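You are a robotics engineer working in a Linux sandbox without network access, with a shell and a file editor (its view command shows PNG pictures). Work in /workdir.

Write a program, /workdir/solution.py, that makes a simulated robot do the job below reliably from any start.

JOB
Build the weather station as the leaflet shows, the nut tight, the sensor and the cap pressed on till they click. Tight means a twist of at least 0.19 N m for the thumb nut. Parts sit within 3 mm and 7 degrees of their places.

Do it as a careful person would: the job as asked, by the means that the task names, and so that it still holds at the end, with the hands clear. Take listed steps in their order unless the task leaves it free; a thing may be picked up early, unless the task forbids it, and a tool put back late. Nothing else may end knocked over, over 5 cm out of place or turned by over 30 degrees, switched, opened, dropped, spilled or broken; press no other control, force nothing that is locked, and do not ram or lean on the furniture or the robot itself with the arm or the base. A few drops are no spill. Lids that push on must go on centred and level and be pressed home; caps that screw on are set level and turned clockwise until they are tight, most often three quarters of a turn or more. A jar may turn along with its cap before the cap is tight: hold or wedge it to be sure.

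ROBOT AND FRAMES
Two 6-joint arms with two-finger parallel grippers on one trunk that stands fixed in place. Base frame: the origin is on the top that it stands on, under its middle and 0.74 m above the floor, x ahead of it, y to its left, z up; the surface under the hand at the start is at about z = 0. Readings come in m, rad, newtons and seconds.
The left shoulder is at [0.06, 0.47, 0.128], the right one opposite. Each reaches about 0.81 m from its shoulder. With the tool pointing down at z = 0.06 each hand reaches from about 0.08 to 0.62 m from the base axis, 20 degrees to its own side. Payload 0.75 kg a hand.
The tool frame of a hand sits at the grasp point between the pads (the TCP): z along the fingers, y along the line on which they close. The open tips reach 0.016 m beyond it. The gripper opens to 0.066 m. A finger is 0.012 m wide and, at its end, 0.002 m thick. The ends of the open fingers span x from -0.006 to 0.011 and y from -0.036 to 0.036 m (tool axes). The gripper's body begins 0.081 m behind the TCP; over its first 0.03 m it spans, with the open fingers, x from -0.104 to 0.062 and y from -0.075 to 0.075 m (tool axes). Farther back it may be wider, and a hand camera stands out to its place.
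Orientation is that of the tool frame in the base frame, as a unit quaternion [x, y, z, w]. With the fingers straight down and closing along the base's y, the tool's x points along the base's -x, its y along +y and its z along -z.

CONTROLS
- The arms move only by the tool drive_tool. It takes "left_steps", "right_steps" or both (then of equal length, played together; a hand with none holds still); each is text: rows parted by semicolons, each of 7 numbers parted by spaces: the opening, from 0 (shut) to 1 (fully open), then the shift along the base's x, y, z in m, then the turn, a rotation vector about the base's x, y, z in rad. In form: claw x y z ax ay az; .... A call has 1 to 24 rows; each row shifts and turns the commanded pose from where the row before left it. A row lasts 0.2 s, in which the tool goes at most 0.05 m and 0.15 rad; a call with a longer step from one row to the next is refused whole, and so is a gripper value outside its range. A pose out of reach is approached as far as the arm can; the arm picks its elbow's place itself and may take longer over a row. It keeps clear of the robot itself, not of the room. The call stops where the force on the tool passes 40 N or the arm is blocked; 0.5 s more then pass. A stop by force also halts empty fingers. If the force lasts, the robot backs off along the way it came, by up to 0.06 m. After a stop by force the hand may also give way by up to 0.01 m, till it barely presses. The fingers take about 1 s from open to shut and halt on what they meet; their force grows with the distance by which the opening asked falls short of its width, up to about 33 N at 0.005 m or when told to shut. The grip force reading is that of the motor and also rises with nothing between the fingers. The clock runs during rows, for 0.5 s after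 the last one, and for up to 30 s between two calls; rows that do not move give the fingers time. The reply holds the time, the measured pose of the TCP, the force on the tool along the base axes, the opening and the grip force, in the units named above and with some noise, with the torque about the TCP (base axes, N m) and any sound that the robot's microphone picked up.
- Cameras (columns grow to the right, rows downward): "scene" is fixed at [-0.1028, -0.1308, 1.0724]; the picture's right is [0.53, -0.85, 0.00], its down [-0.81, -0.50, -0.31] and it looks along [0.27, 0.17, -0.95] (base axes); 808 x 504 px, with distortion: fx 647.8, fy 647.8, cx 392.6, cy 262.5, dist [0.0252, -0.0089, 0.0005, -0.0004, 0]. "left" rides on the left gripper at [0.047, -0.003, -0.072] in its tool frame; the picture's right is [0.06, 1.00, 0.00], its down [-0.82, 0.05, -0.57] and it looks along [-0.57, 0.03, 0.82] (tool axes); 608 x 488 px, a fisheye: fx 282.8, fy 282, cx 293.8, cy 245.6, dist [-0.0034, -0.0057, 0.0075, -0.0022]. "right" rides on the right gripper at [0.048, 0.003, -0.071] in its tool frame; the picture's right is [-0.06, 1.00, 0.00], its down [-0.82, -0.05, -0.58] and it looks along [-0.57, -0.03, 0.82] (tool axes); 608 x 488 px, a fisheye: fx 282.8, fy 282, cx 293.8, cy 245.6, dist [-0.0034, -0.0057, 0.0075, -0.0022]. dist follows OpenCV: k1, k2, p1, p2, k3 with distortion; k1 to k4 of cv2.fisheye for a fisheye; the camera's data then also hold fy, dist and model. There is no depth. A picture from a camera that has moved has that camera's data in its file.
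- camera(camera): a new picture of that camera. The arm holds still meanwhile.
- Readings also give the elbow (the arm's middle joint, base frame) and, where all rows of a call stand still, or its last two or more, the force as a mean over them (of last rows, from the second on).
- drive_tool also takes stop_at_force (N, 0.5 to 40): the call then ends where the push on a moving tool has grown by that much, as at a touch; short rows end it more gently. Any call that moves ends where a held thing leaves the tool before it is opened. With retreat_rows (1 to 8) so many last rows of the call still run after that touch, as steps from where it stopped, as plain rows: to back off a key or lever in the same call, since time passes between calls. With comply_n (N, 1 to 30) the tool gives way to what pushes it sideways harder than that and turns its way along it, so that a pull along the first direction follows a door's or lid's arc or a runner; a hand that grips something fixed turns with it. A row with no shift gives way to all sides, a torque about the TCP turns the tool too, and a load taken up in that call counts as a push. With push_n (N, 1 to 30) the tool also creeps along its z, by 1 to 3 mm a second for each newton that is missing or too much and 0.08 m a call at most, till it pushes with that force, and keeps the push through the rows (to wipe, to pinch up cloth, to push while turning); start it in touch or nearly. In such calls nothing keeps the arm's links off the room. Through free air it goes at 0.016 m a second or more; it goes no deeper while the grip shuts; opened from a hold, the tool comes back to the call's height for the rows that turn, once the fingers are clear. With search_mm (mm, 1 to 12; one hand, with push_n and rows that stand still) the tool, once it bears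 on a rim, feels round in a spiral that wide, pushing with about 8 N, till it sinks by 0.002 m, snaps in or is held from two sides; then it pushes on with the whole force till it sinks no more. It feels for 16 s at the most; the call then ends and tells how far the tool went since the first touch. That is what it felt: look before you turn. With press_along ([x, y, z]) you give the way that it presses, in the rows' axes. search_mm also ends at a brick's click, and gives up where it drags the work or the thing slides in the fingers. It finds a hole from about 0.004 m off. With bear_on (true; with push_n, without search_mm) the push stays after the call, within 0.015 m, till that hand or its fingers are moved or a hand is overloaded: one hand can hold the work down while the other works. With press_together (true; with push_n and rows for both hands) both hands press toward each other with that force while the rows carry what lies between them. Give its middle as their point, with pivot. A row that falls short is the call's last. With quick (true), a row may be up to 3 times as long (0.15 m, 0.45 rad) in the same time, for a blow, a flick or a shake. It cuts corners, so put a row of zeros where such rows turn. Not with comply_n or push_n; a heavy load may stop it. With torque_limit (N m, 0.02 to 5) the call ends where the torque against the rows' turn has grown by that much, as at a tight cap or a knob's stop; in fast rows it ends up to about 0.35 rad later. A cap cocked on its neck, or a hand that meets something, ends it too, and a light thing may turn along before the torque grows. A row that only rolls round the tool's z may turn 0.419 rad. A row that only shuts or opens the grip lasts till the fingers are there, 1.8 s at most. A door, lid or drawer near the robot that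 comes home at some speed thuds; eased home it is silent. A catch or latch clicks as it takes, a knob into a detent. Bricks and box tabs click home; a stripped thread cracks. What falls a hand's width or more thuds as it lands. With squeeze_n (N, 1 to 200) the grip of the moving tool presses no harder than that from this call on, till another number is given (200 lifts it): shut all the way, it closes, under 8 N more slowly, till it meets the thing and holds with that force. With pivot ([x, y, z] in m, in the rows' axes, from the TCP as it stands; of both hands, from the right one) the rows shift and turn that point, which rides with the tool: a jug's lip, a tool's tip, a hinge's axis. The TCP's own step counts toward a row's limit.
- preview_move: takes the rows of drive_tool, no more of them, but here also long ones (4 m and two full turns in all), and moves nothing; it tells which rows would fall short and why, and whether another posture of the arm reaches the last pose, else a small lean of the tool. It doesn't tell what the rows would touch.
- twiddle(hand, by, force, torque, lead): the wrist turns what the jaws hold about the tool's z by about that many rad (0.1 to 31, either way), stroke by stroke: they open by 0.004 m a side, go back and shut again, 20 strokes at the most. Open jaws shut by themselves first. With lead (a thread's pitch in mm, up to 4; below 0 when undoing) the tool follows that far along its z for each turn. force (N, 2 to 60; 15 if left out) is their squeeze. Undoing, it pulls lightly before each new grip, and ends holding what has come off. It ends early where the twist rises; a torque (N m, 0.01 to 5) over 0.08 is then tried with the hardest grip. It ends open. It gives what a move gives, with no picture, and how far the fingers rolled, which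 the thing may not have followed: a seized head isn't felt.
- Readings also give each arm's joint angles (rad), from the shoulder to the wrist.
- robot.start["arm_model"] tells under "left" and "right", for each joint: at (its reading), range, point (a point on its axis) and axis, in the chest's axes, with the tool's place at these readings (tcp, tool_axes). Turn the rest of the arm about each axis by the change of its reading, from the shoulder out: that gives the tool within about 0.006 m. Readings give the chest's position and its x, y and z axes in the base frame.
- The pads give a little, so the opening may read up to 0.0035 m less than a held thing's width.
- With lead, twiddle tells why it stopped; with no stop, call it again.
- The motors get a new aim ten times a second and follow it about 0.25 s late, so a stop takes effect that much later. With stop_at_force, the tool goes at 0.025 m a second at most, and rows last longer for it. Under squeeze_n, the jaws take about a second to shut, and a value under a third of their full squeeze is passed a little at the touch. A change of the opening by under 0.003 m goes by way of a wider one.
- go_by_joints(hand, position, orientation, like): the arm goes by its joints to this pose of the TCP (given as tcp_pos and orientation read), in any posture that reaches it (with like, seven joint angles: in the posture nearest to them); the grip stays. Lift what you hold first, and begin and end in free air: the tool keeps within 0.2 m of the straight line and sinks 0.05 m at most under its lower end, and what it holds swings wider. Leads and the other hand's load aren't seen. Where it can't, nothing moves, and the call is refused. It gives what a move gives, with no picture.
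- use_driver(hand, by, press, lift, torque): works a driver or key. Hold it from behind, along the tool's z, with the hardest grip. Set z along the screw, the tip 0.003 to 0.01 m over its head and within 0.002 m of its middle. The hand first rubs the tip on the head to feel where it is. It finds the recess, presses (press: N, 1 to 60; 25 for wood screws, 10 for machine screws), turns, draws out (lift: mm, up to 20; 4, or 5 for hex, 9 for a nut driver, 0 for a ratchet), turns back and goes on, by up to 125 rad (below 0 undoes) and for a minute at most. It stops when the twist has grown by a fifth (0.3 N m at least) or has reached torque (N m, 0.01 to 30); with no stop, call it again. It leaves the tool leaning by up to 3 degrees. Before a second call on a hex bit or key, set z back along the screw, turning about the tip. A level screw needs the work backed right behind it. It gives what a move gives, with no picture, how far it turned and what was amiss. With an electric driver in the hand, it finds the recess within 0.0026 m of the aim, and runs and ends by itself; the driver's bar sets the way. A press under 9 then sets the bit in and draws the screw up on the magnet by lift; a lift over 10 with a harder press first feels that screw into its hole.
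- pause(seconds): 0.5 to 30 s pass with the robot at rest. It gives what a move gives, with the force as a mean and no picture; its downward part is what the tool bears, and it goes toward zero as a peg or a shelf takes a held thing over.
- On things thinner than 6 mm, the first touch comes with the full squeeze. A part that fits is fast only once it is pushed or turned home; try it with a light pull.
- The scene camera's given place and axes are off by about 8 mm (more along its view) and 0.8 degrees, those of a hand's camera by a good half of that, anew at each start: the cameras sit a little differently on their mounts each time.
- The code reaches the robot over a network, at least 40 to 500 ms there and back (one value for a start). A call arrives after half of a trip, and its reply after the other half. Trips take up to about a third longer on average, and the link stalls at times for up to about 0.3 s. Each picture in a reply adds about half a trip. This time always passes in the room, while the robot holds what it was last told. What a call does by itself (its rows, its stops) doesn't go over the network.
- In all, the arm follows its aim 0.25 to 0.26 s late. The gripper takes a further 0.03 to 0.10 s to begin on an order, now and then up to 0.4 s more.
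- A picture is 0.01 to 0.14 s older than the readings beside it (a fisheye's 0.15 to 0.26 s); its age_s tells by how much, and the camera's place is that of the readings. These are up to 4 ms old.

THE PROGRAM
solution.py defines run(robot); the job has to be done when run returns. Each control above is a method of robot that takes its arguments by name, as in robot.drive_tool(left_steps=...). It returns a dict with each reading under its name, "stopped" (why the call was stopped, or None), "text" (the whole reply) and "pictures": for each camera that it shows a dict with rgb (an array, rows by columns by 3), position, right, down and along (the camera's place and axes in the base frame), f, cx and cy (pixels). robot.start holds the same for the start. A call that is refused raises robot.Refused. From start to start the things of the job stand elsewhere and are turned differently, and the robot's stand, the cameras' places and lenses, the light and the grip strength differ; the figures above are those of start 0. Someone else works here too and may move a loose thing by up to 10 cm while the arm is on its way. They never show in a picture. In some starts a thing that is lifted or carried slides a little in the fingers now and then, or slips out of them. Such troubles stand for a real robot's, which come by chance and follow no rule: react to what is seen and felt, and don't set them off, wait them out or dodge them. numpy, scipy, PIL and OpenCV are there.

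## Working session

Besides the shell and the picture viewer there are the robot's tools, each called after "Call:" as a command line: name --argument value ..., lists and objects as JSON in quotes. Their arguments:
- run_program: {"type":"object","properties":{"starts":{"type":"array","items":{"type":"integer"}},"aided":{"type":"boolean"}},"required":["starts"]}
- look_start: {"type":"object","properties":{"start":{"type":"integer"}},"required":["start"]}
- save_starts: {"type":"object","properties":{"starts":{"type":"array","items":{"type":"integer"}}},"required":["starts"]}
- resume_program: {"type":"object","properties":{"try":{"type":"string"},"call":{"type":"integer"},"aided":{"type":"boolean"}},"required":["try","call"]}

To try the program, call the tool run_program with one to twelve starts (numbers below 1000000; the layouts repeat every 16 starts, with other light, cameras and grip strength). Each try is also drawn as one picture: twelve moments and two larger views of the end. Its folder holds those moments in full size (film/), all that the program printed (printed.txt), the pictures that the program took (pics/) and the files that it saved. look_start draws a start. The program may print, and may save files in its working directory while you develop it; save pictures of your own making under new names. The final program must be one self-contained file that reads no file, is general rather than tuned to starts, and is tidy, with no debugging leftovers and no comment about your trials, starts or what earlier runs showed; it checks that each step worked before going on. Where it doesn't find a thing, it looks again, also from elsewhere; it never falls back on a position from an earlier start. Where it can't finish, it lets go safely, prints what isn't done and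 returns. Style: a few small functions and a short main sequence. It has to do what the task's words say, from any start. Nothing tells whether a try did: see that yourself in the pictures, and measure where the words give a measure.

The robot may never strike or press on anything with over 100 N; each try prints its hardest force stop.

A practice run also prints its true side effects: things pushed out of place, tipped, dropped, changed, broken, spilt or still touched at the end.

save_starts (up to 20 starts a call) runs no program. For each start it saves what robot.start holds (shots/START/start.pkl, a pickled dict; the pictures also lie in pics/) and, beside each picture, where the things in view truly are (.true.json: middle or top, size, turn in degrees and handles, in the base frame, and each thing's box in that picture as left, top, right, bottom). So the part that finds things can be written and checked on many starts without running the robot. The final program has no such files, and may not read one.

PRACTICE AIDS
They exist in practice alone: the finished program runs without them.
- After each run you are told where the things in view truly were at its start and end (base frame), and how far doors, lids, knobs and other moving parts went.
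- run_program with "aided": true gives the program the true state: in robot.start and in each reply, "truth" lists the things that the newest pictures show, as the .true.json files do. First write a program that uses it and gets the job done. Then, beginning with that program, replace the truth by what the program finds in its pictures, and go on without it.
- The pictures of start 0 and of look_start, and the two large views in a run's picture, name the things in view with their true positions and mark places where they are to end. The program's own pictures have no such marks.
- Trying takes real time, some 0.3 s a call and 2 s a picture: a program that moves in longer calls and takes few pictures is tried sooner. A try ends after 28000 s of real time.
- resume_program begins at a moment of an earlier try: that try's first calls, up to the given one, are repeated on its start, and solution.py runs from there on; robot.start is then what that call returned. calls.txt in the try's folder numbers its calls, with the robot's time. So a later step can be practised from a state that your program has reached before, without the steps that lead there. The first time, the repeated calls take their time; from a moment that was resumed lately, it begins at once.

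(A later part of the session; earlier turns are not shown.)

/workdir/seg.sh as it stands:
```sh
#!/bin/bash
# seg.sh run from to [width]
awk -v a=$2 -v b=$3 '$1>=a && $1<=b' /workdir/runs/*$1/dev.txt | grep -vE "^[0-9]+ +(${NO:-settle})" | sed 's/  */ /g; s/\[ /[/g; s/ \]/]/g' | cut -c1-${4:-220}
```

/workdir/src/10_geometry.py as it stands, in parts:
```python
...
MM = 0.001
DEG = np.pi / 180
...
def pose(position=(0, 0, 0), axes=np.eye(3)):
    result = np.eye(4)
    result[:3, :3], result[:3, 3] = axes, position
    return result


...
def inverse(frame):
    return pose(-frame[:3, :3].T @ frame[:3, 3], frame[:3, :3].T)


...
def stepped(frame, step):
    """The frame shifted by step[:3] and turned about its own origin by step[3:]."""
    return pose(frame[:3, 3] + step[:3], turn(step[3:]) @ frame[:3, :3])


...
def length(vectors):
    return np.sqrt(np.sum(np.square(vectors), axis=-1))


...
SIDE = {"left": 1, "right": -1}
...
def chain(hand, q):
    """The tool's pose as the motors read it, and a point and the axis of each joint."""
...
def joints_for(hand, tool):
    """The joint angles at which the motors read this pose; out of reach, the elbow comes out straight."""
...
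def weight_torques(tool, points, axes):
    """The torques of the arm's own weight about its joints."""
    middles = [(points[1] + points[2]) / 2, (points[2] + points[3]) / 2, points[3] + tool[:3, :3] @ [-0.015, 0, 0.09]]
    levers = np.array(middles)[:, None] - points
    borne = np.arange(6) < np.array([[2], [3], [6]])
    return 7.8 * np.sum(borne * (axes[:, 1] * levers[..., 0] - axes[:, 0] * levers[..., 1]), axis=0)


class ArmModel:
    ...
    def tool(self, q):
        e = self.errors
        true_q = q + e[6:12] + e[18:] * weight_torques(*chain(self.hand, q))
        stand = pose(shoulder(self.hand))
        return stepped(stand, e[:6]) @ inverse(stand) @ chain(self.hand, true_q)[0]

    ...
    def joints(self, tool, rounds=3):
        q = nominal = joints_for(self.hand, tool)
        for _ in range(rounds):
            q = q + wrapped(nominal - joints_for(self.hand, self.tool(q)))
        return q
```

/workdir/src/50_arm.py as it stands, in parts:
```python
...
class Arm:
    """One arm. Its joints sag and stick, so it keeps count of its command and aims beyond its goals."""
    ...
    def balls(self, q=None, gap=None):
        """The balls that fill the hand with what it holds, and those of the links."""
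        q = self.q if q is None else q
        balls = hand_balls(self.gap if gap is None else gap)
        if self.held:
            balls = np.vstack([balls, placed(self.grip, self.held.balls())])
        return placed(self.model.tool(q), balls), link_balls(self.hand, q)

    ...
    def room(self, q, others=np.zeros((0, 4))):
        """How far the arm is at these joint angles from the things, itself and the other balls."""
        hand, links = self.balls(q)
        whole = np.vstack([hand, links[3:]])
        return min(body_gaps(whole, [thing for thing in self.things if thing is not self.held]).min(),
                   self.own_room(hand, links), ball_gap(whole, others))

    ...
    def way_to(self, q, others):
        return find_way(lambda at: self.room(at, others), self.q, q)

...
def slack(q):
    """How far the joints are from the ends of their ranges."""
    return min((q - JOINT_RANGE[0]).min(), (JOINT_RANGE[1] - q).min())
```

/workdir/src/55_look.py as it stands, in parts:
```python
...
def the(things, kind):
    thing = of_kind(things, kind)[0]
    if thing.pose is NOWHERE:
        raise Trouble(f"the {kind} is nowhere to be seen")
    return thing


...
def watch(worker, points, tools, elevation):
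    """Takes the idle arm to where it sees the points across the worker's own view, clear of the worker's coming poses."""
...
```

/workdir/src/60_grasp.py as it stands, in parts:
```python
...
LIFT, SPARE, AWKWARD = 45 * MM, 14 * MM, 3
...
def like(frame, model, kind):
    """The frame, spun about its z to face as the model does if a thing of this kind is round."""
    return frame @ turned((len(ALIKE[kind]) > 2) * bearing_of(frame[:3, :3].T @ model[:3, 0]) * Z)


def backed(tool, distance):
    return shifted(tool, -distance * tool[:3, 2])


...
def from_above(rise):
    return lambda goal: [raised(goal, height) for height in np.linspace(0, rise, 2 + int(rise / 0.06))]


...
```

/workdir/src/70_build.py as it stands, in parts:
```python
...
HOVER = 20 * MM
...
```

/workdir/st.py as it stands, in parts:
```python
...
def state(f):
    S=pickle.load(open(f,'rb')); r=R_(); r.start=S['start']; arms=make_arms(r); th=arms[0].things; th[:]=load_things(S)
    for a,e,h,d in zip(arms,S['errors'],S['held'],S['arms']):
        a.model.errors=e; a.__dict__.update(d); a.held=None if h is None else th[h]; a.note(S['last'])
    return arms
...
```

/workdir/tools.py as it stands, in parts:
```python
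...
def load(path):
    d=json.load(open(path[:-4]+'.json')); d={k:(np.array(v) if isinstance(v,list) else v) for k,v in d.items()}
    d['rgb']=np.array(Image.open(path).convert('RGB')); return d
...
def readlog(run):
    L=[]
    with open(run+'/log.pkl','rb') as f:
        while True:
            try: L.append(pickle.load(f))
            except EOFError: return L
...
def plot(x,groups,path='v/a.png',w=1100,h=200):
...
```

```bash
cd /workdir && cat > q4.py <<'E'
from st import *
import sys
A_=Arm; D=[]
for run in sorted(glob.glob('runs/030_*')):
  L=readlog(run)
  for hand in SIDE:
    aim=None; S=[]
    for l in L:
        r=l[3]
        if 'left_tcp_pos' not in r: continue
        q=joints_for(hand,pose(r[hand+'_tcp_pos'],Rotation.from_quat(r[hand+'_orientation']).as_matrix())); T,P,A=chain(hand,q); F=np.array(r[hand+'_wrist_force'])
        tq=np.cross(A,P[3]-P)@F+A@r[hand+'_ft_torque']; w=weight_torques(T,P,A); n=q-A_.SAG*w
        st=l[2].get(hand+'_steps'); R=np.array([[float(v) for v in x.split()][1:] for x in st.split(';')]) if st else np.zeros((0,6))
        if aim is None or r.get('stopped'):
            aim=chain(hand,n-A_.SOFTNESS*tq)[0]
            if S: D.append(S)
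            S=[]; continue
        sen=np.zeros(6)
        if len(R):
            pk=functools.reduce(stepped,R[:-1],aim); aim=stepped(pk,R[-1])
            if len(R)>3 and not R[-2].any(): sen=(joints_for(hand,pk)-joints_for(hand,aim))/(A_.STICK+A_.STICK_UNDER_WEIGHT*abs(w))
        o=joints_for(hand,aim)-n; S.append((l[0],len(R),sen,o,tq,np.cross(A,T[:3,3]-P),run[-2:],r['time_s']))
    D.append(S)
pickle.dump(D,open('/tmp/D.pkl','wb'))
E
python q4.py; cat > q5.py <<'E'
from st import *
D=pickle.load(open('/tmp/D.pkl','rb'))
def ev(go,gf,k=1.0,gi=0,clip=9,rel=9):
    E={True:[],False:[]};C={True:[],False:[]}
    for S in D:
        est=np.zeros(6)
        for n,rows,sen,o,tq,J,_,_ in S:
            if abs(sen).max()>.5:
                m=abs(sen)>.8; E[rows==4].append(np.where(m,o-est,np.nan)); C[rows==4].append((m*(o-est))@J)
            f=o+k*Arm.SOFTNESS*tq
            est=np.clip(est+go*np.minimum(abs(sen),1)*(o-est)+(gf if rows else gi)*(f-est),-clip,clip); est=np.clip(est,f-rel,f+rel)
    print(go,gf,k,gi,clip,rel,*[f'| {len(E[t])} {np.nanmedian(abs(np.array(E[t])),0)*1e3} xy {np.median(length(np.array(C[t])[:,:2]))*1e3:.2f} z {np.median(abs(np.array(C[t])[:,2]))*1e3:.2f}' for t in (True,False)])
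np.set_printoptions(precision=1)
ev(.5,0,clip=.018);ev(.5,0);ev(.3,0);ev(.5,0,rel=.01);ev(0,.3);ev(0,.5);ev(0,.8);ev(0,1);ev(0,.5,gi=.5);ev(0,.3,gi=.3);ev(.25,.25);ev(.2,.4);ev(0,.5,.8);ev(0,.5,1.2);ev(0,.5,.6)
S=max(D,key=len); plot([s[7] for s in S],[[(1e3*s[3][j],1e3*(s[3]+Arm.SOFTNESS*s[4])[j]) for s in S] for j in (0,1,2,4)])
E
python q5.py
```

```text
0.5 0 1.0 0 0.018 9 | 459 [2.2 2.7 4.3 2.7 3.8 3.2] xy 0.74 z 0.92 | 1629 [2.4 3.7 4.1 3.3 3.8 3.9] xy 1.10 z 1.24
0.5 0 1.0 0 9 9 | 459 [2.2 3.1 3.  2.6 2.5 3.2] xy 0.61 z 0.67 | 1629 [2.4 3.7 4.  3.2 3.4 3.9] xy 1.09 z 1.14
0.3 0 1.0 0 9 9 | 459 [2.7 3.6 3.5 2.8 2.7 3.7] xy 0.75 z 0.81 | 1629 [2.5 3.9 4.  3.5 3.6 4. ] xy 1.07 z 1.19
0.5 0 1.0 0 9 0.01 | 459 [2.2 2.8 2.7 2.6 2.4 3.2] xy 0.60 z 0.61 | 1629 [2.4 3.5 3.9 3.2 3.4 3.9] xy 1.08 z 1.07
0 0.3 1.0 0 9 9 | 459 [1.9 4.  2.8 2.7 3.  3.6] xy 0.65 z 0.74 | 1629 [2.5 4.4 3.9 3.4 3.5 3.9] xy 1.04 z 1.69
0 0.5 1.0 0 9 9 | 459 [1.6 4.3 2.7 2.4 2.8 3. ] xy 0.58 z 0.77 | 1629 [2.4 4.4 4.  3.4 3.4 3.9] xy 1.07 z 1.73
0 0.8 1.0 0 9 9 | 459 [1.4 5.  3.  2.5 3.  2.9] xy 0.65 z 0.93 | 1629 [2.7 4.5 4.2 3.5 3.6 4. ] xy 1.15 z 1.74
0 1 1.0 0 9 9 | 459 [1.4 5.4 3.3 2.6 3.3 3.2] xy 0.69 z 0.95 | 1629 [3.  4.7 4.4 3.7 4.  4.2] xy 1.23 z 1.80
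0 0.5 1.0 0.5 9 9 | 459 [1.6 4.4 2.8 2.4 2.8 3. ] xy 0.58 z 0.77 | 1629 [2.4 4.4 4.  3.4 3.4 3.8] xy 1.09 z 1.69
0 0.3 1.0 0.3 9 9 | 459 [1.8 4.  2.8 2.7 3.  3.3] xy 0.63 z 0.74 | 1629 [2.5 4.4 4.  3.5 3.6 3.9] xy 1.08 z 1.66
0.25 0.25 1.0 0 9 9 | 459 [1.9 3.1 2.6 2.6 2.6 3.1] xy 0.55 z 0.71 | 1629 [2.3 3.6 3.8 3.3 3.3 3.8] xy 1.02 z 1.25
0.2 0.4 1.0 0 9 9 | 459 [1.7 3.7 2.6 2.5 2.6 3. ] xy 0.55 z 0.72 | 1629 [2.3 3.8 3.8 3.3 3.3 3.9] xy 1.06 z 1.43
0 0.5 0.8 0 9 9 | 459 [1.6 3.7 2.6 2.4 2.7 3. ] xy 0.55 z 0.72 | 1629 [2.4 3.9 3.9 3.4 3.3 3.9] xy 1.05 z 1.49
0 0.5 1.2 0 9 9 | 459 [1.7 5.  2.9 2.4 3.  3. ] xy 0.60 z 0.87 | 1629 [2.6 5.  4.2 3.5 3.4 3.9] xy 1.12 z 1.93
0 0.5 0.6 0 9 9 | 459 [1.7 3.3 2.5 2.5 2.6 3. ] xy 0.54 z 0.67 | 1629 [2.3 3.5 3.8 3.3 3.2 3.9] xy 1.03 z 1.28
```

View /workdir/v/a.png

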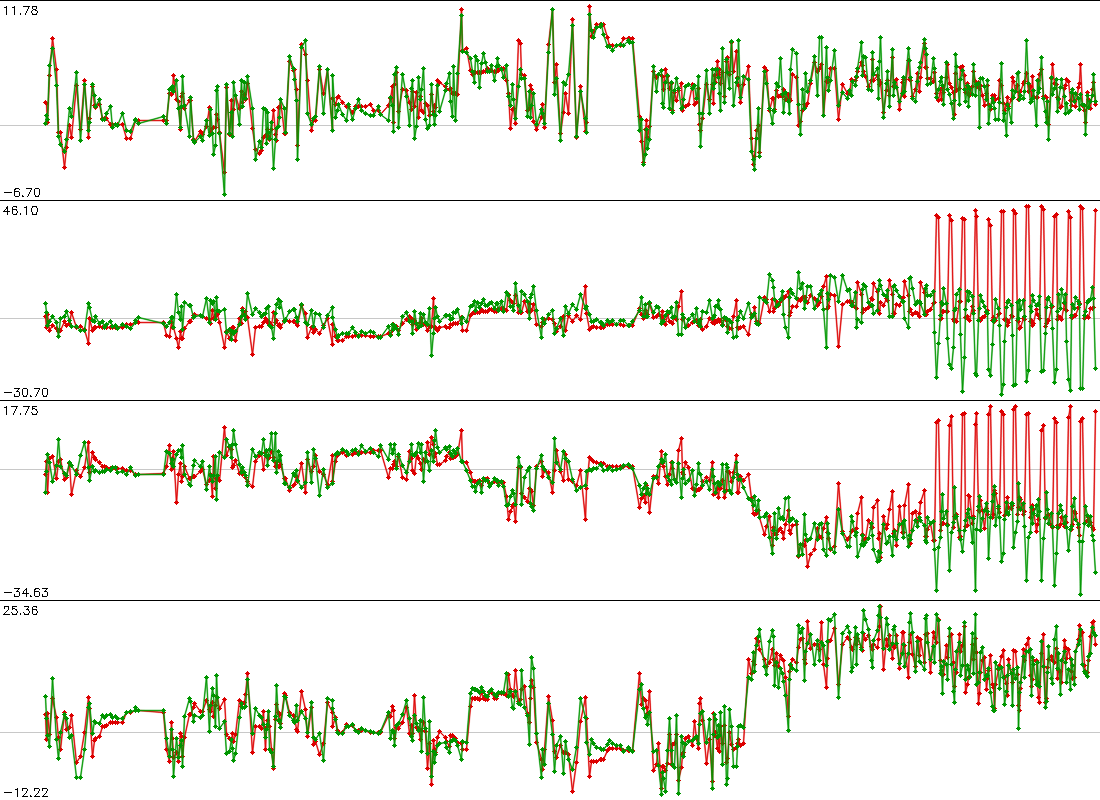

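```bash
cd /workdir && cat > q6.py <<'E'
from st import *
D=pickle.load(open('/tmp/D.pkl','rb'))
for run in ('32','33','35','37'):
    do=np.vstack([np.diff([s[3] for s in S],axis=0) for S in D if len(S)>2 and S[0][6]==run]); dt=np.vstack([np.diff([s[4] for s in S],axis=0) for S in D if len(S)>2 and S[0][6]==run])
    out=[]
    for j in range(6):
        m=abs(dt[:,j])>np.quantile(abs(dt[:,j]),.985); out.append(-np.median(do[m,j]/dt[m,j])*1e3)
    print(run,np.array(out),np.quantile(abs(dt),.985,axis=0))
S=max(D,key=len); f=np.array([s[3] for s in S]); k=np.argmax([f[i:i+8,4].mean()-f[i-8:i,4].mean() for i in range(8,len(f)-8)])+8; print(S[0][6],[(s[0],s[1],round(s[3][4]*1e3)) for s in S[k-5:k+5]])
E
python q6.py; grep -h " roll " runs/030_start3[357]/dev.txt | sed 's/  */ /g; s/\[ /[/g; s/ \]/]/g' | awk '{print}' | cut -c1-110
```

```text
32 [ 0.09  3.78  4.26  2.66  1.59 56.66] [0.78 4.33 2.97 0.28 0.68 0.15]
33 [-0.    3.79  3.45  8.19 -0.45 59.2 ] [0.73 3.18 2.51 0.25 0.72 0.15]
35 [  0.61   4.22   4.2    1.99  -1.2  101.94] [0.73 4.05 3.47 0.24 0.59 0.13]
37 [ 0.72  4.39  4.22  6.74  0.81 57.15] [0.7  8.29 5.72 0.24 0.71 0.12]
37 [(422, 5, -3), (423, 5, -2), (424, 2, -1), (425, 9, -2), (428, 1, -2), (429, 24, 15), (430, 11, 12), (432, 9, 14), (434, 5, 14), (435, 7, 19)]
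516 roll 983.60 [1.04 -2.99 138.72] [-0.04 0.27] 2.79 24.80 [-0.7 -2.2 3.9] 0.04
526 roll 1002.20 [-2.25 -2.22 137.23] [0.57 0.26] 2.79 24.60 [1.1 -3.1 6.6] 0.05
540 roll 1026.40 [-1.62 -2.69 135.64] [-0.19 -0.04] 2.80 24.40 [2.1 -2.8 6.4] 0.07
550 roll 1044.80 [-1.72 -2.58 135.35] [1.03 0.43] 2.79 24.60 [4.1 -10.5 10.8] 0.03
561 roll 1065.00 [-1.55 -4. 135.03] [0.62 0.36] 2.80 24.40 [1.5 -3.6 4.3] 0.03
571 roll 1083.60 [-1.86 -4.68 133.67] [0.22 0.03] 2.80 24.60 [2.1 -6.7 8.6] 0.06
581 roll 1102.30 [-1.72 -0.8 131.5] [0.49 0.04] 2.78 24.40 [2.8 -5.8 5.2] 0.20
591 roll 1120.60 [-2.68 -1.95 129.18] [0.21 1.14] -1.73 24.60 [-4.3 9.9 23.] 0.13
602 roll 1137.70 [-3.76 -1.26 129.24] [-0.58 0.93] -1.72 24.70 [-5.6 11.4 20.] 0.21
612 roll 1153.30 [-3.61 -2.62 129.42] [-0.26 0.54] -2.25 25.00 [-4.5 8.4 0.7] -0.12
625 roll 1171.10 [-2.8 -1.96 129.03] [0.35 -0.05] -2.48 24.60 [1.4 -5.8 27.4] 0.42
373 roll 800.70 [-3.51 0.73 136.4] [0.18 -0.66] 2.79 24.60 [1.9 9.3 8.9] 0.06
383 roll 822.40 [-2.07 -0.6 136.89] [0.2 -0.99] 2.79 24.60 [-1. -3.6 0.5] 0.02
393 roll 843.70 [-1.8 -1.14 135.87] [0.4 -0.24] 2.79 24.80 [-0.2 2.1 6.1] 0.04
404 roll 866.30 [-2.21 -1.85 134.88] [0.07 -0.27] 2.79 24.80 [-0.7 -4.6 2.] -0.00
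417 roll 892.50 [-0.58 1.46 135.82] [-0.37 0.28] 2.79 24.80 [-0.9 -0.8 4.9] 0.04
429 roll 916.60 [0.06 0.5 132.37] [-0.15 0.37] 2.80 24.80 [1.1 4.7 4.4] 0.06
439 roll 936.30 [-0. -0.92 128.45] [0.06 0.45] -1.72 24.60 [0.7 0.5 22.1] 0.16
449 roll 954.90 [-0.66 -0.38 128.26] [-0.07 0.11] -1.72 24.60 [0. 1.5 22.2] 0.14
460 roll 974.00 [-0.14 0.35 128.15] [0.25 -0.58] -1.72 24.60 [0.7 4.9 25.9] 0.16
472 roll 995.60 [0.27 -1.05 128.12] [0.59 -0.59] -1.71 24.60 [2. 5.3 28.1] 0.09
483 roll 1015.10 [0.4 0.4 128.51] [0.6 -0.14] -1.71 24.80 [2.5 10.4 28.6] 0.15
493 roll 1032.80 [-0.12 -0.44 128.22] [-0.08 -0.23] -1.72 24.60 [2.3 9.5 28.2] 0.14
503 roll 1051.10 [-1.56 1.17 128.37] [-0.09 -0.44] -1.99 24.60 [1. 1.7 0.8] -0.08
520 roll 1079.60 [-1.23 -0.14 128.13] [-0.09 0.08] -2.50 24.60 [0.7 -1. 24.1] 0.53
501 roll 1009.30 [0.34 -0.64 136.79] [0.23 0.15] 2.77 24.40 [2.4 -4.2 6.3] 0.01
511 roll 1028.60 [-0.25 -0.98 137.59] [0.39 0.56] 2.80 24.40 [3.9 -9.4 8.6] 0.07
521 roll 1047.80 [-0.3 -0.6 136.48] [0.54 0.62] 2.80 24.40 [4. -9.5 9.] 0.04
531 roll 1067.20 [-0.57 -1.04 135.21] [0.43 0.92] 2.80 24.40 [3.3 -7.3 9.5] 0.04
541 roll 1086.70 [-0.4 -0.61 132.72] [-0.04 0.49] 2.81 24.40 [1.3 -2.9 4.4] -0.00
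551 roll 1104.60 [-1.4 0.69 127.77] [0.12 1.1] -1.71 24.40 [1.6 -3.4 19.3] 0.06
561 roll 1120.70 [-0.83 0.01 127.75] [-0.38 0.72] -1.71 24.40 [-2.2 3.2 17.5] 0.09
571 roll 1136.30 [-1.11 -0.05 127.89] [-0.66 0.41] -1.71 24.40 [-0.9 0.5 19.] 0.06
581 roll 1151.90 [-0.79 -0.39 127.66] [-1.17 0.51] -1.71 24.70 [-2.5 5.4 17.9] 0.09
592 roll 1168.90 [-0.6 0.31 127.49] [-0.76 0.85] -1.72 24.40 [-2.2 5.1 16.8] 0.05
602 roll 1184.40 [-0.69 -0.5 127.72] [-0.81 0.12] -1.72 24.70 [-2.2 3.2 21.4] 0.08
612 roll 1199.70 [-0.66 -0.59 127.62] [-0.84 0.24] -1.72 24.40 [-2.6 5.5 20.] 0.10
622 roll 1215.40 [-0.72 -0.46 127.62] [-0.67 0.05] -1.72 24.20 [-1.9 4.5 20.1] 0.11
634 roll 1233.80 [-0.61 0.51 127.66] [-0.54 0.44] -1.72 25.00 [-3.1 6.5 17.8] 0.10
644 roll 1249.60 [-0.51 -0.21 127.38] [-0.52 -0.04] -1.73 24.40 [-0.4 0.8 22.3] 0.10
655 roll 1267.00 [-0.81 -0.1 127.58] [-0.74 0.27] -1.71 24.40 [-3.4 6.4 19.6] 0.11
665 roll 1282.60 [-0.7 -0.54 127.52] [-0.95 -0.27] -1.72 24.70 [-3.6 8. 19.8] 0.07
676 roll 1300.40 [-0.67 -0.07 128.1] [-0.47 0.21] -2.06 24.40 [-0.7 2.3 0.9] -0.04
690 roll 1320.30 [-1.21 -0.31 127.47] [-0.77 0.48] -2.51 25.00 [0.9 -9.6 30.7] 0.45
```

```bash
cd /workdir && sed -i '/^ev(.5,0,clip/,$d' q5.py && cat >> q5.py <<'E'
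Arm.SOFTNESS=np.array([5,4.2,4.2,15,10,50])*1e-3
ev(.5,0,rel=.01);ev(.5,0,rel=.006);ev(.5,0,rel=.004);ev(.3,.2);ev(.3,.3);ev(0,.5);ev(0,.4);ev(0,.6)
Arm.SOFTNESS=np.array([4,3,3,8,6,25])*1e-3
ev(0,.5);ev(.3,.3)
Arm.SOFTNESS=np.array([7,4.2,4.2,22,12,15])*1e-3
ev(0,.5);ev(.3,.3)
E
python q5.py
```

```text
0.5 0 1.0 0 9 0.01 | 459 [2.2 2.2 2.8 2.6 2.4 3.1] xy 0.58 z 0.61 | 1629 [2.4 3.6 3.9 3.3 3.4 3.9] xy 1.08 z 1.11
0.5 0 1.0 0 9 0.006 | 459 [2.3 2.5 2.6 2.5 2.4 3.1] xy 0.56 z 0.58 | 1629 [2.4 3.5 3.8 3.2 3.3 3.8] xy 1.07 z 1.09
0.5 0 1.0 0 9 0.004 | 459 [2.  2.8 2.5 2.5 2.3 3. ] xy 0.56 z 0.61 | 1629 [2.3 3.4 3.8 3.1 3.2 3.8] xy 1.06 z 1.12
0.3 0.2 1.0 0 9 9 | 459 [2.  2.7 2.7 2.7 2.5 3.1] xy 0.55 z 0.67 | 1629 [2.3 3.7 3.8 3.1 3.3 3.8] xy 1.02 z 1.17
0.3 0.3 1.0 0 9 9 | 459 [1.8 2.8 2.5 2.6 2.5 3.1] xy 0.54 z 0.64 | 1629 [2.3 3.6 3.8 3.2 3.3 4. ] xy 1.03 z 1.18
0 0.5 1.0 0 9 9 | 459 [1.7 3.3 2.5 2.5 2.7 3.2] xy 0.55 z 0.68 | 1629 [2.3 3.5 3.8 3.4 3.3 3.9] xy 1.04 z 1.31
0 0.4 1.0 0 9 9 | 459 [1.8 3.3 2.5 2.6 2.8 3.3] xy 0.57 z 0.71 | 1629 [2.4 3.6 3.9 3.3 3.4 4.1] xy 1.03 z 1.31
0 0.6 1.0 0 9 9 | 459 [1.5 3.5 2.6 2.5 2.6 3.3] xy 0.55 z 0.68 | 1629 [2.4 3.5 3.8 3.3 3.3 3.9] xy 1.05 z 1.32
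0 0.5 1.0 0 9 9 | 459 [1.7 2.8 2.5 2.5 2.6 3. ] xy 0.54 z 0.64 | 1629 [2.3 3.5 3.8 3.2 3.2 3.9] xy 1.02 z 1.21
0.3 0.3 1.0 0 9 9 | 459 [1.7 2.7 2.7 2.5 2.4 3. ] xy 0.54 z 0.60 | 1629 [2.3 3.6 3.8 3.2 3.3 3.8] xy 1.02 z 1.15
0 0.5 1.0 0 9 9 | 459 [1.6 3.3 2.5 2.4 2.8 3. ] xy 0.57 z 0.66 | 1629 [2.4 3.5 3.8 3.4 3.4 3.9] xy 1.06 z 1.30
0.3 0.3 1.0 0 9 9 | 459 [1.8 2.8 2.5 2.5 2.5 3. ] xy 0.54 z 0.64 | 1629 [2.3 3.6 3.8 3.2 3.3 3.9] xy 1.03 z 1.19
```

```bash
cd /workdir && sed -i "s/run\[-2:\],r\['time_s'\]))/run[-2:],w))/" q4.py && python q4.py && cat > q7.py <<'E'
from st import *
D=pickle.load(open('/tmp/D.pkl','rb')); SOFT=np.array([5,4.2,4.2,12,8,30])*1e-3; R=[]
for S in D:
    est=np.zeros(6)
    for n,rows,sen,o,tq,J,run,w in S:
        if abs(sen).max()>.5 and abs(o-est).max()<.018: R.append((rows,int(run),*sen,*(o-est)*1e3,*w))
        est=est+.5*(o+SOFT*tq-est)
R=np.array(R); np.set_printoptions(precision=1)
for j in range(6):
  for nm,m0 in [('small',R[:,0]==4),('long',R[:,0]>4)]:
    m=m0&(abs(R[:,2+j])>.8); s,e,w=R[m,2+j],R[m,8+j],abs(R[m,14+j]); A=np.c_[s,s*(w-w.mean()),np.ones(len(s))]; c=np.linalg.lstsq(A,e)[0]
    print(j,nm,m.sum(),'w %.1f'%w.mean(),c,'sd %.1f -> %.1f'%(np.sqrt(np.mean(e*e)),(e-A@c).std()),np.array([np.mean((e*s)[R[m,1]==r]) for r in (32,33,35,37)]),np.array([np.mean((e)[R[m,1]==r]) for r in (32,33,35,37)]))
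E
python q7.py
```

```text
0 small 65 w 0.0 [0.5 0.  0. ] sd 2.2 -> 2.1 [-0.   0.7  0.8  0.3] [ 0.6 -0.   0.4 -0.6]
0 long 851 w 0.0 [ 0.   0.  -0.1] sd 4.0 -> 4.0 [ 0.3  0.1  0.3 -0.5] [ 0.  -0.3  0.1  0.1]
1 small 114 w 6.2 [ 0.9  0.4 -2. ] sd 4.6 -> 3.9 [1.8 2.2 1.5 0.3] [-1.9 -3.1 -2.8 -1.5]
1 long 1366 w 5.2 [ 1.1  0.2 -1.9] sd 5.3 -> 4.9 [ 1.   0.6 -0.   0.8] [-1.9 -1.4 -1.6 -1.4]
2 small 312 w 3.4 [-0.3 -1.5 -0.9] sd 4.4 -> 4.2 [-0.  -1.9  0.  -0.9] [-0.5 -1.5 -0.9 -1.2]
2 long 1315 w 3.3 [ 0.6 -0.4 -0.4] sd 5.4 -> 5.4 [1.3 0.1 0.7 0.1] [ 0.1 -0.4  0.4 -0.7]
3 small 276 w 0.2 [ 0.6 -0.4  0.1] sd 3.8 -> 3.8 [0.6 1.  0.1 0.6] [-0.3  0.1  0.2  0.2]
3 long 1066 w 0.2 [0.6 2.6 0.4] sd 5.2 -> 5.1 [0.4 1.  0.2 0.3] [ 0.5  0.8  0.4 -0.1]
4 small 371 w 0.2 [-0.4  2.   0.2] sd 3.9 -> 3.8 [-0.5 -0.6 -0.3 -0.4] [0.2 0.5 0.1 0.7]
4 long 1272 w 0.2 [0.1 0.9 0.1] sd 5.1 -> 5.1 [ 0.1 -0.2  0.1  0.3] [-0.3  0.3  0.1  0.1]
5 small 252 w 0.0 [ 0.5 -2.9  0.5] sd 4.6 -> 4.5 [-0.   0.4  0.4  1.6] [ 1.3  0.5 -0.1  0.4]
5 long 1135 w 0.0 [ 0.6 -8.2 -0.1] sd 5.9 -> 5.9 [ 0.4  1.8 -0.7  0.2] [ 0.1 -0.6  0.3 -0. ]
```

```bash
cd /workdir && cat ed.py; ./seg.sh 030_start32 137 190 170; ./seg.sh 030_start33 697 754 170
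```

```text
import glob
def rep(a,b,n=1):
    hit=[f for f in sorted(glob.glob('/workdir/src/[0-9][0-9]_*.py'))+['/workdir/src/dev.py'] if a in open(f).read()]
    assert len(hit)==1,(hit,a[:70]); s=open(hit[0]).read(); assert n==0 or s.count(a)==n,(s.count(a),a[:70]); open(hit[0],'w').write(s.replace(a,b))
def block(start,end,new):
    hit=[f for f in sorted(glob.glob('/workdir/src/[0-9][0-9]_*.py')) if start in open(f).read()]
    assert len(hit)==1,(hit,start); s=open(hit[0]).read(); a=s.index(start); b=s.index(end,a+1) if end else len(s); open(hit[0],'w').write(s[:a]+new+s[b:])
137 fit observe sensor 0.74/232 d[-0. -0.1 -1.3 -0. 0. -0.2] foot 0.80/2343 d[-0. 0. 0. -0. 0. 0.1] rel [0. -18.8 19.] [0.2 0.] 180
137 STEP louvre 1
138 SAVE 1 t=271 cpu=37
141 plan louvre left 0.26 35.00 [-1.16 0.29 2.09 -0.91 0.59 1.68] [-1. 0.6 1.36 -0.57 1.25 1.79]
143 fit take louvre 0.92/667 d[1. 0.9 -0.5 0.5 -0.9 0.8]
145 fit take louvre 0.94/1406 d[-0.2 0.4 -0.5 -0. 0. 1.1]
155 gap 54.70 56.00
157 watch 0.43 False
160 fit observe louvre 0.88/1066 d[0. -0.3 -0.3 -0.2 0.3 -0.4] foot 0.87/1256 d[0.7 -0.5 0.4 0.2 0.1 -0.5] rel [-2.9 2.2 189.1] [-0.4 0.8] -45
163 fit observe louvre 0.89/1065 d[0. -0. -0. -0. 0. -0.] foot 0.86/1277 d[0. 0.2 0. 0. -0.1 0.2] rel [-1.2 -1.3 181.7] [-0.4 0.8] -45
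172 dip 122.80 [0.45 -0.16 121.52] [-4.4 6.3 -4.]
173 dip 110.32 [0.08 -0.12 108.87] [-4.9 5.8 -4.3]
174 dip 97.84 [1.88 -0.38 97.06] [3. -3.5 -0.5]
175 dip 85.36 [0.94 -0.57 85.89] [1.4 -2.2 0.5]
176 dip 72.88 [1.12 -0.39 70.77] [0.5 -0.5 -1.5]
177 dip 60.40 [0.88 -0.31 58.34] [-4. 5.1 -3.]
178 dip 47.92 [2.22 -1.48 46.6] [4.1 -5.9 2.6]
179 dip 35.44 [1.5 -0.69 34.81] [-3.5 5.2 -1.1]
180 dip 22.96 [1.51 -0.69 21.54] [-3.2 5.1 -2.6]
181 dip 10.48 [1.04 -0.19 8.4] [-0.1 1.2 -0.9]
182 dip -2.00 [1.4 -0.49 -0.43] [-1.2 3.9 5.]
184 fit observe louvre 0.86/942 d[-0. -0. -0.1 0.1 -0.3 -0.9] foot 0.86/1649 d[-0.3 -0.5 -0.4 0.1 0.2 0.3] rel [0. -0.5 44.4] [0.1 0.3] -40
190 fit observe foot 0.80/1590 d[-0.1 -0. -0.2 -0.2 0. 0.2]
190 fit sits louvre 0.96/850 d[0.2 -0.2 0.4 0.2 -0.1 1.] foot 0.81/1595 d[-0. -0. 0. -0.2 0.2 0.1] rel [-0. -0.3 44.5] [-0.4 -0.3] -39
190 seated louvre [0.23 -0.23 0.31] 0.50
190 STEP louvre 2
697 fit observe foot 0.72/1122 d[-0.1 0.2 -0.2 0.1 -0.1 0.1]
697 fit sits hub 0.97/831 d[0.7 -0.3 -0.8 0.1 0.4 1.6] foot 0.77/1128 d[0.1 0. 0.4 -0. 0.2 -0.8] rel [0.3 0.2 139.6] [0.1 0.3] 48
697 seated hub [0.38 -0.08 -1.13] 0.28
697 STEP the cap
698 SAVE 9 t=1297 cpu=146
698 plan cap left 0.00 15.00 [-1.2 0.1 2.22 0.33 0.69 -1.47] [-1.16 0.29 1.33 0.06 1.25 -0.41]
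701 fit take cap 1.00/97 d[-0. 0.3 -0.2 1.3 -0.9 0.4]
703 fit take cap 1.00/231 d[-0.1 0.4 0.3 0.5 -0.1 0.1]
707 gap 12.70 13.40
710 watch 0.49 False
713 fit observe cap 0.83/250 d[0.1 0.4 0.1 3. 0.9 1.1] rotor 0.95/842 d[-1. 0.6 -1.1 0.3 0. -0.] rel [0.9 0.1 54.9] [3.4 -0.8] 1
713 fit observe cap 0.84/247 d[-0. 0. -0. 0.6 0.2 0.6] rotor 0.96/842 d[0. 0. -0.1 0.1 0. 0.] rel [0.8 0.1 55.] [3.9 -1.] 2
716 fit observe cap 0.85/242 d[-0. -0. -0.1 0.4 0.1 0.2] rotor 0.95/830 d[0.2 -0. 0.1 0. -0. 0.] rel [0.6 0.1 38.5] [0.6 -0.] 2
716 fit observe cap 0.84/238 d[0. 0. 0. 0.3 -0.1 0.2] rotor 0.95/830 d[-0. 0. 0. 0. 0. 0.] rel [0.6 0.1 38.5] [0.8 -0.3] 3
725 dip 2.90 [0.82 0.31 7.15] [3.1 -8.9 4.7]
726 dip 2.90 [0.45 0.96 6.86] [-1.6 3.7 -3.4]
727 dip 2.90 [0.14 0.64 7.26] [0.1 -0.7 -0.2]
729 fit observe cap 0.92/221 d[-0. 0. -0. 0.8 0. 0.2] rotor 0.94/793 d[-0.2 -0.7 0.3 -0.1 -0. -0.] rel [-0.5 0.9 30.3] [0.6 -0.4] 3
729 fit observe cap 0.91/221 d[0. 0. 0. 0. -0. 0.1] rotor 0.94/793 d[-0. -0. 0. -0. -0. -0.] rel [-0.5 0.9 30.3] [0.6 -0.5] 3
732 fit observe cap 0.88/243 d[0.1 -0.1 -0.1 -1. -0. 0.1] rotor 0.94/850 d[-0.1 0.7 -0.3 0.1 -0. -0.] rel [1.5 0.1 42.2] [-0.8 1.] 3
732 fit observe cap 0.86/245 d[0. -0. -0. -0.6 0.2 0.1] rotor 0.94/850 d[0. 0. 0. 0. -0. 0.] rel [1.5 0. 42.1] [-1.2 1.6] 3
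741 dip 1.94 [-0.13 0.58 6.48] [-2.2 5.3 -4.4]
742 dip 1.94 [0.02 0.26 6.29] [-2.7 5.6 -5.2]
743 dip 1.94 [-0.56 0.45 5.39] [-0.1 0.7 -0.7]
744 dip -2.00 [-0.41 0. 2.38] [-1.9 3.7 -1.9]
745 dip -2.00 [0.22 -0.08 2.49] [2.2 -3.8 2.2]
746 dip -2.00 [-0.37 0.08 2.4] [0.1 0.7 -0.7]
748 fit observe cap 0.83/216 d[-0.1 0. -0. 0.1 0.3 0.4] rotor 0.97/761 d[0.3 -0.5 0. -0. 0.1 -0.] rel [-0.9 0.2 25.2] [0.2 0.1] 4
748 fit observe cap 0.82/213 d[-0. -0. -0. -0. 0.1 0.4] rotor 0.97/761 d[-0. -0. -0. -0. 0. 0.] rel [-0.9 0.2 25.2] [0.2 0.2] 4
749 TEXT drive_tool {} heard: snap
754 fit observe rotor 0.95/736 d[-2.4 -1.3 -0.2 0. -0. -1.2]
754 fit observe rotor 0.95/736 d[0. -0. -0. -0. -0. -0.]
754 fit sits cap 0.93/215 d[0.3 0.2 0.2 1. -0.7 -0.] rotor 0.97/731 d[-0. -0. 0. -0. 0. -0.] rel [0. 0.4 23.6] [0.3 -1.1] 5
754 seated cap [0.04 0.37 0.2] 1.18
754 STEP cup 1
```

```bash
cd /workdir && cat lay.py mock.py | cut -c1-260; ./seg.sh 030_start37 273 290 170; cat > q8.py <<'E'
from st import *
arms=state('runs/030_start37/state_t283.pkl')
for a in arms: print(a.hand,a.q,a.tool[:3,3]/MM,a.tool[:3,2],a.held and a.held.kind,a.room(a.q)/MM,a.room(a.q,np.vstack(a.other.balls()))/MM)
def travel(s,tool):
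    q=s.model.joints(tool); o=np.vstack(s.other.balls()); print(s.hand,q,slack(q),s.room(q,o)/MM,[s.way_to(q,o) is not None for _ in range(6)])
Arm.travel=travel
w=[a for a in arms if a.held][0]; foot=the(w.things,'foot'); goal=like(foot.pose@pose(76.2*MM*Z),w.held.pose,'louvre')
tools=from_above(96*MM+HOVER)(goal@inverse(w.grip))[::-1]
watch(w,foot.pose[:3,3]+172*MM*Z+np.outer([1,12],MM*Z),tools+[backed(tools[-1],LIFT)],20*DEG)
E
python q8.py
```

```text
"""top-down plan of saved states: lay.py file.pkl ..."""
import sys; from tools import *
exec(open('/workdir/solution.py').read())
ims=[]
for f in sys.argv[1:]:
    S=pickle.load(open(f,'rb')); th=load_things(S); im=np.full((420,560,3),170,np.uint8); px=lambda P:np.int32(np.c_[280-P[:,1]*500,330-P[:,0]*500])
    for b in sorted(th,key=lambda b:b.kind not in('leaflet','board')):
        for s in (b.shape if b.kind!='leaflet' else b.shape[:1]): cv2.fillConvexPoly(im,cv2.convexHull(px(apply(b.pose,s.corners))),PAINT[s.colour] if s.colour!='wood' or s.traced else (150,120,80))
    cv2.putText(im,f[-22:],(5,14),0,.5,(0,0,0)); ims.append(im)
sheet(ims,min(3,len(ims)),'/workdir/v/a.png')
"""kinematic mock: perfect vision; runs the planner logic on the surveyed layouts"""
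import sys,os,pickle,time,numpy as np,traceback
from scipy.spatial.transform import Rotation as Rot
G={}; exec(compile(open('/workdir/solution.py').read(),'solution.py','exec'),G)
class Fake:
    class Refused(Exception): pass
    def __init__(s):
        s.start=pickle.load(open('/workdir/shots/0/start.pkl','rb')); s.rows=0; s.cmd={}; s.mount={}; s.T={}
        for h in ('left','right'): s.start[h+'_wrist_force']=s.start[h+'_ft_torque']=np.zeros(3)
        s.r=dict(s.start,stopped=None,text='')
        for h in ('left','right'):
            s.T[h]=T=G['pose'](s.r[h+'_tcp_pos'],Rot.from_quat(s.r[h+'_orientation']).as_matrix()); q=G['joints_for'](h,T)
            s.cmd[h]=G['chain'](h,q-s.sag(h,q))[0]; s.mount[h]=G['inverse'](T)@G['stated_camera'](s.start['pictures'][h])
    def sag(s,h,q): return G['Arm'].SAG*G['weight_torques'](*G['chain'](h,q))
    def drive_tool(s,**kw):
        for h in ('left','right'):
            rows=kw[h+'_steps'].split(';') if h+'_steps' in kw else []; assert len(rows)<=24; s.rows+=len(rows)
            for row in rows:
                v=np.array(row.split(),float); assert 0<=v[0]<=1 and np.linalg.norm(v[1:4])<=.05 and np.linalg.norm(v[4:])<=(.15 if v[1:4].any() else .419),row
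                s.cmd[h]=G['stepped'](s.cmd[h],v[1:]); s.r[h+'_finger_gap']=max(v[0]*.066,s.width)
            q0=q=G['joints_for'](h,s.cmd[h])
            for _ in range(3): q=q0+s.sag(h,q)
            s.T[h]=T=G['chain'](h,q)[0]; s.r[h+'_tcp_pos']=T[:3,3]; s.r[h+'_orientation']=Rot.from_matrix(T[:3,:3]).as_quat()
        F=[f.name for f in traceback.extract_stack()]; return dict(s.r,heard='snap' if 'press' in F and ('press_till_click' in F or 'mount_cap' in F) else None,stopped='torque' if kw.get('torque_limit',0)>.25 else None)
    def camera(s,camera):
        C=s.T[camera]@s.mount[camera]; return {'pictures':{camera:dict(s.start['pictures'][camera],position=C[:3,3],right=C[:3,0],down=C[:3,1],along=C[:3,2])}}
    def __getattr__(s,n): return lambda **kw: dict(s.r)
def fit(views,spreads,*a,**k):
    for b in spreads: b.match=1; b.seen=300
take=G['take']
def take2(plan): R.width=plan.width-.001; print(plan.part.kind[:3],plan.arm.hand[0],'%.1f'%plan.cost,end=', '); return take(plan)
gn=G['grip_nut']
def grip_nut(arm,nut,foot): gn(arm,nut,foot); nut.pose=foot.pose@G['pose']([0,0,.124]); return 0
def survey(arms):
    if not G['of_kind'](arms[0].things,'unseen'): return G['look_all_round'](arms,.025)
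    run=f'/workdir/runs/00{7 if S<24 else 8}_start{S}/'; E=pickle.load(open(run+'lev.pkl','rb'))
    for a in arms: a.model.errors=E[a.hand]; a.note(R.r)
    arms[0].things[:]=arms[0].things[1:4]+[G['Body'](k,p) for k,p in pickle.load(open(run+'things.pkl','rb'))]
    for a in arms[::-1]: a.withdraw()
G.update(grip_nut=grip_nut,best_spin=lambda v,b,*a:b.pose,fit=fit,survey=survey,take=take2)
for S in map(int,sys.argv[1:]):
    os.makedirs(f'/tmp/sm/{S}',exist_ok=True); os.chdir(f'/tmp/sm/{S}'); R=Fake(); R.width=0; t=time.time(); print('--',S,end=' ')
    G['run'](R); print('calls',G['Log'].me.n,'rows',R.rows,'cpu %.0f'%(time.time()-t))
273 fit observe foot 0.79/1453 d[-0.4 0.1 0.4 0. 0.1 0.3]
273 fit sits louvre 0.94/374 d[-0.1 0.2 -0.1 0. -0.2 0.6] foot 0.79/1444 d[-0. -0. 0. -0. 0. 0.] rel [-0.2 -0.1 60.1] [0. -0.2] 90
273 seated louvre [-0.11 0.22 -0.15] 0.25
273 STEP louvre 3
274 SAVE 3 t=568 cpu=61
274 plan louvre left 0.63 35.00 [0.29 0.29 2.08 -0.46 1.22 2.56] [-0.92 0.43 1.53 -0.59 1.43 2.09]
276 fit take louvre 0.92/651 d[0.2 0.3 0.8 -0.6 0.4 0.6]
278 fit take louvre 0.94/1363 d[-0.7 0. 0.1 0. 0.1 -0.2]
281 gap 54.60 56.00
283 watch 0.49 False
283 TROUBLE the right arm finds no free way ['succeeds', 'stack', 'put_on', 'bring', 'watch', 'travel']
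284 SAVE t283 t=588 cpu=63
left [-0.92  0.34  1.27 -0.59  1.73  1.9 ] [226.36  78.2  213.06] [-0.56 -0.14 -0.82] louvre -1.2854066880812234 -1.2854066880812234
right [ 1.53  0.6   1.15 -0.65  1.27  1.55] [196.31  71.19 126.62] [ 0.56  0.14 -0.81] None 9.44633901867451 9.44633901867451
right [1.28 0.01 1.79 0.01 0.57 0.01] 0.35190227639234095 25.0 [False, False, False, True, False, False]
```

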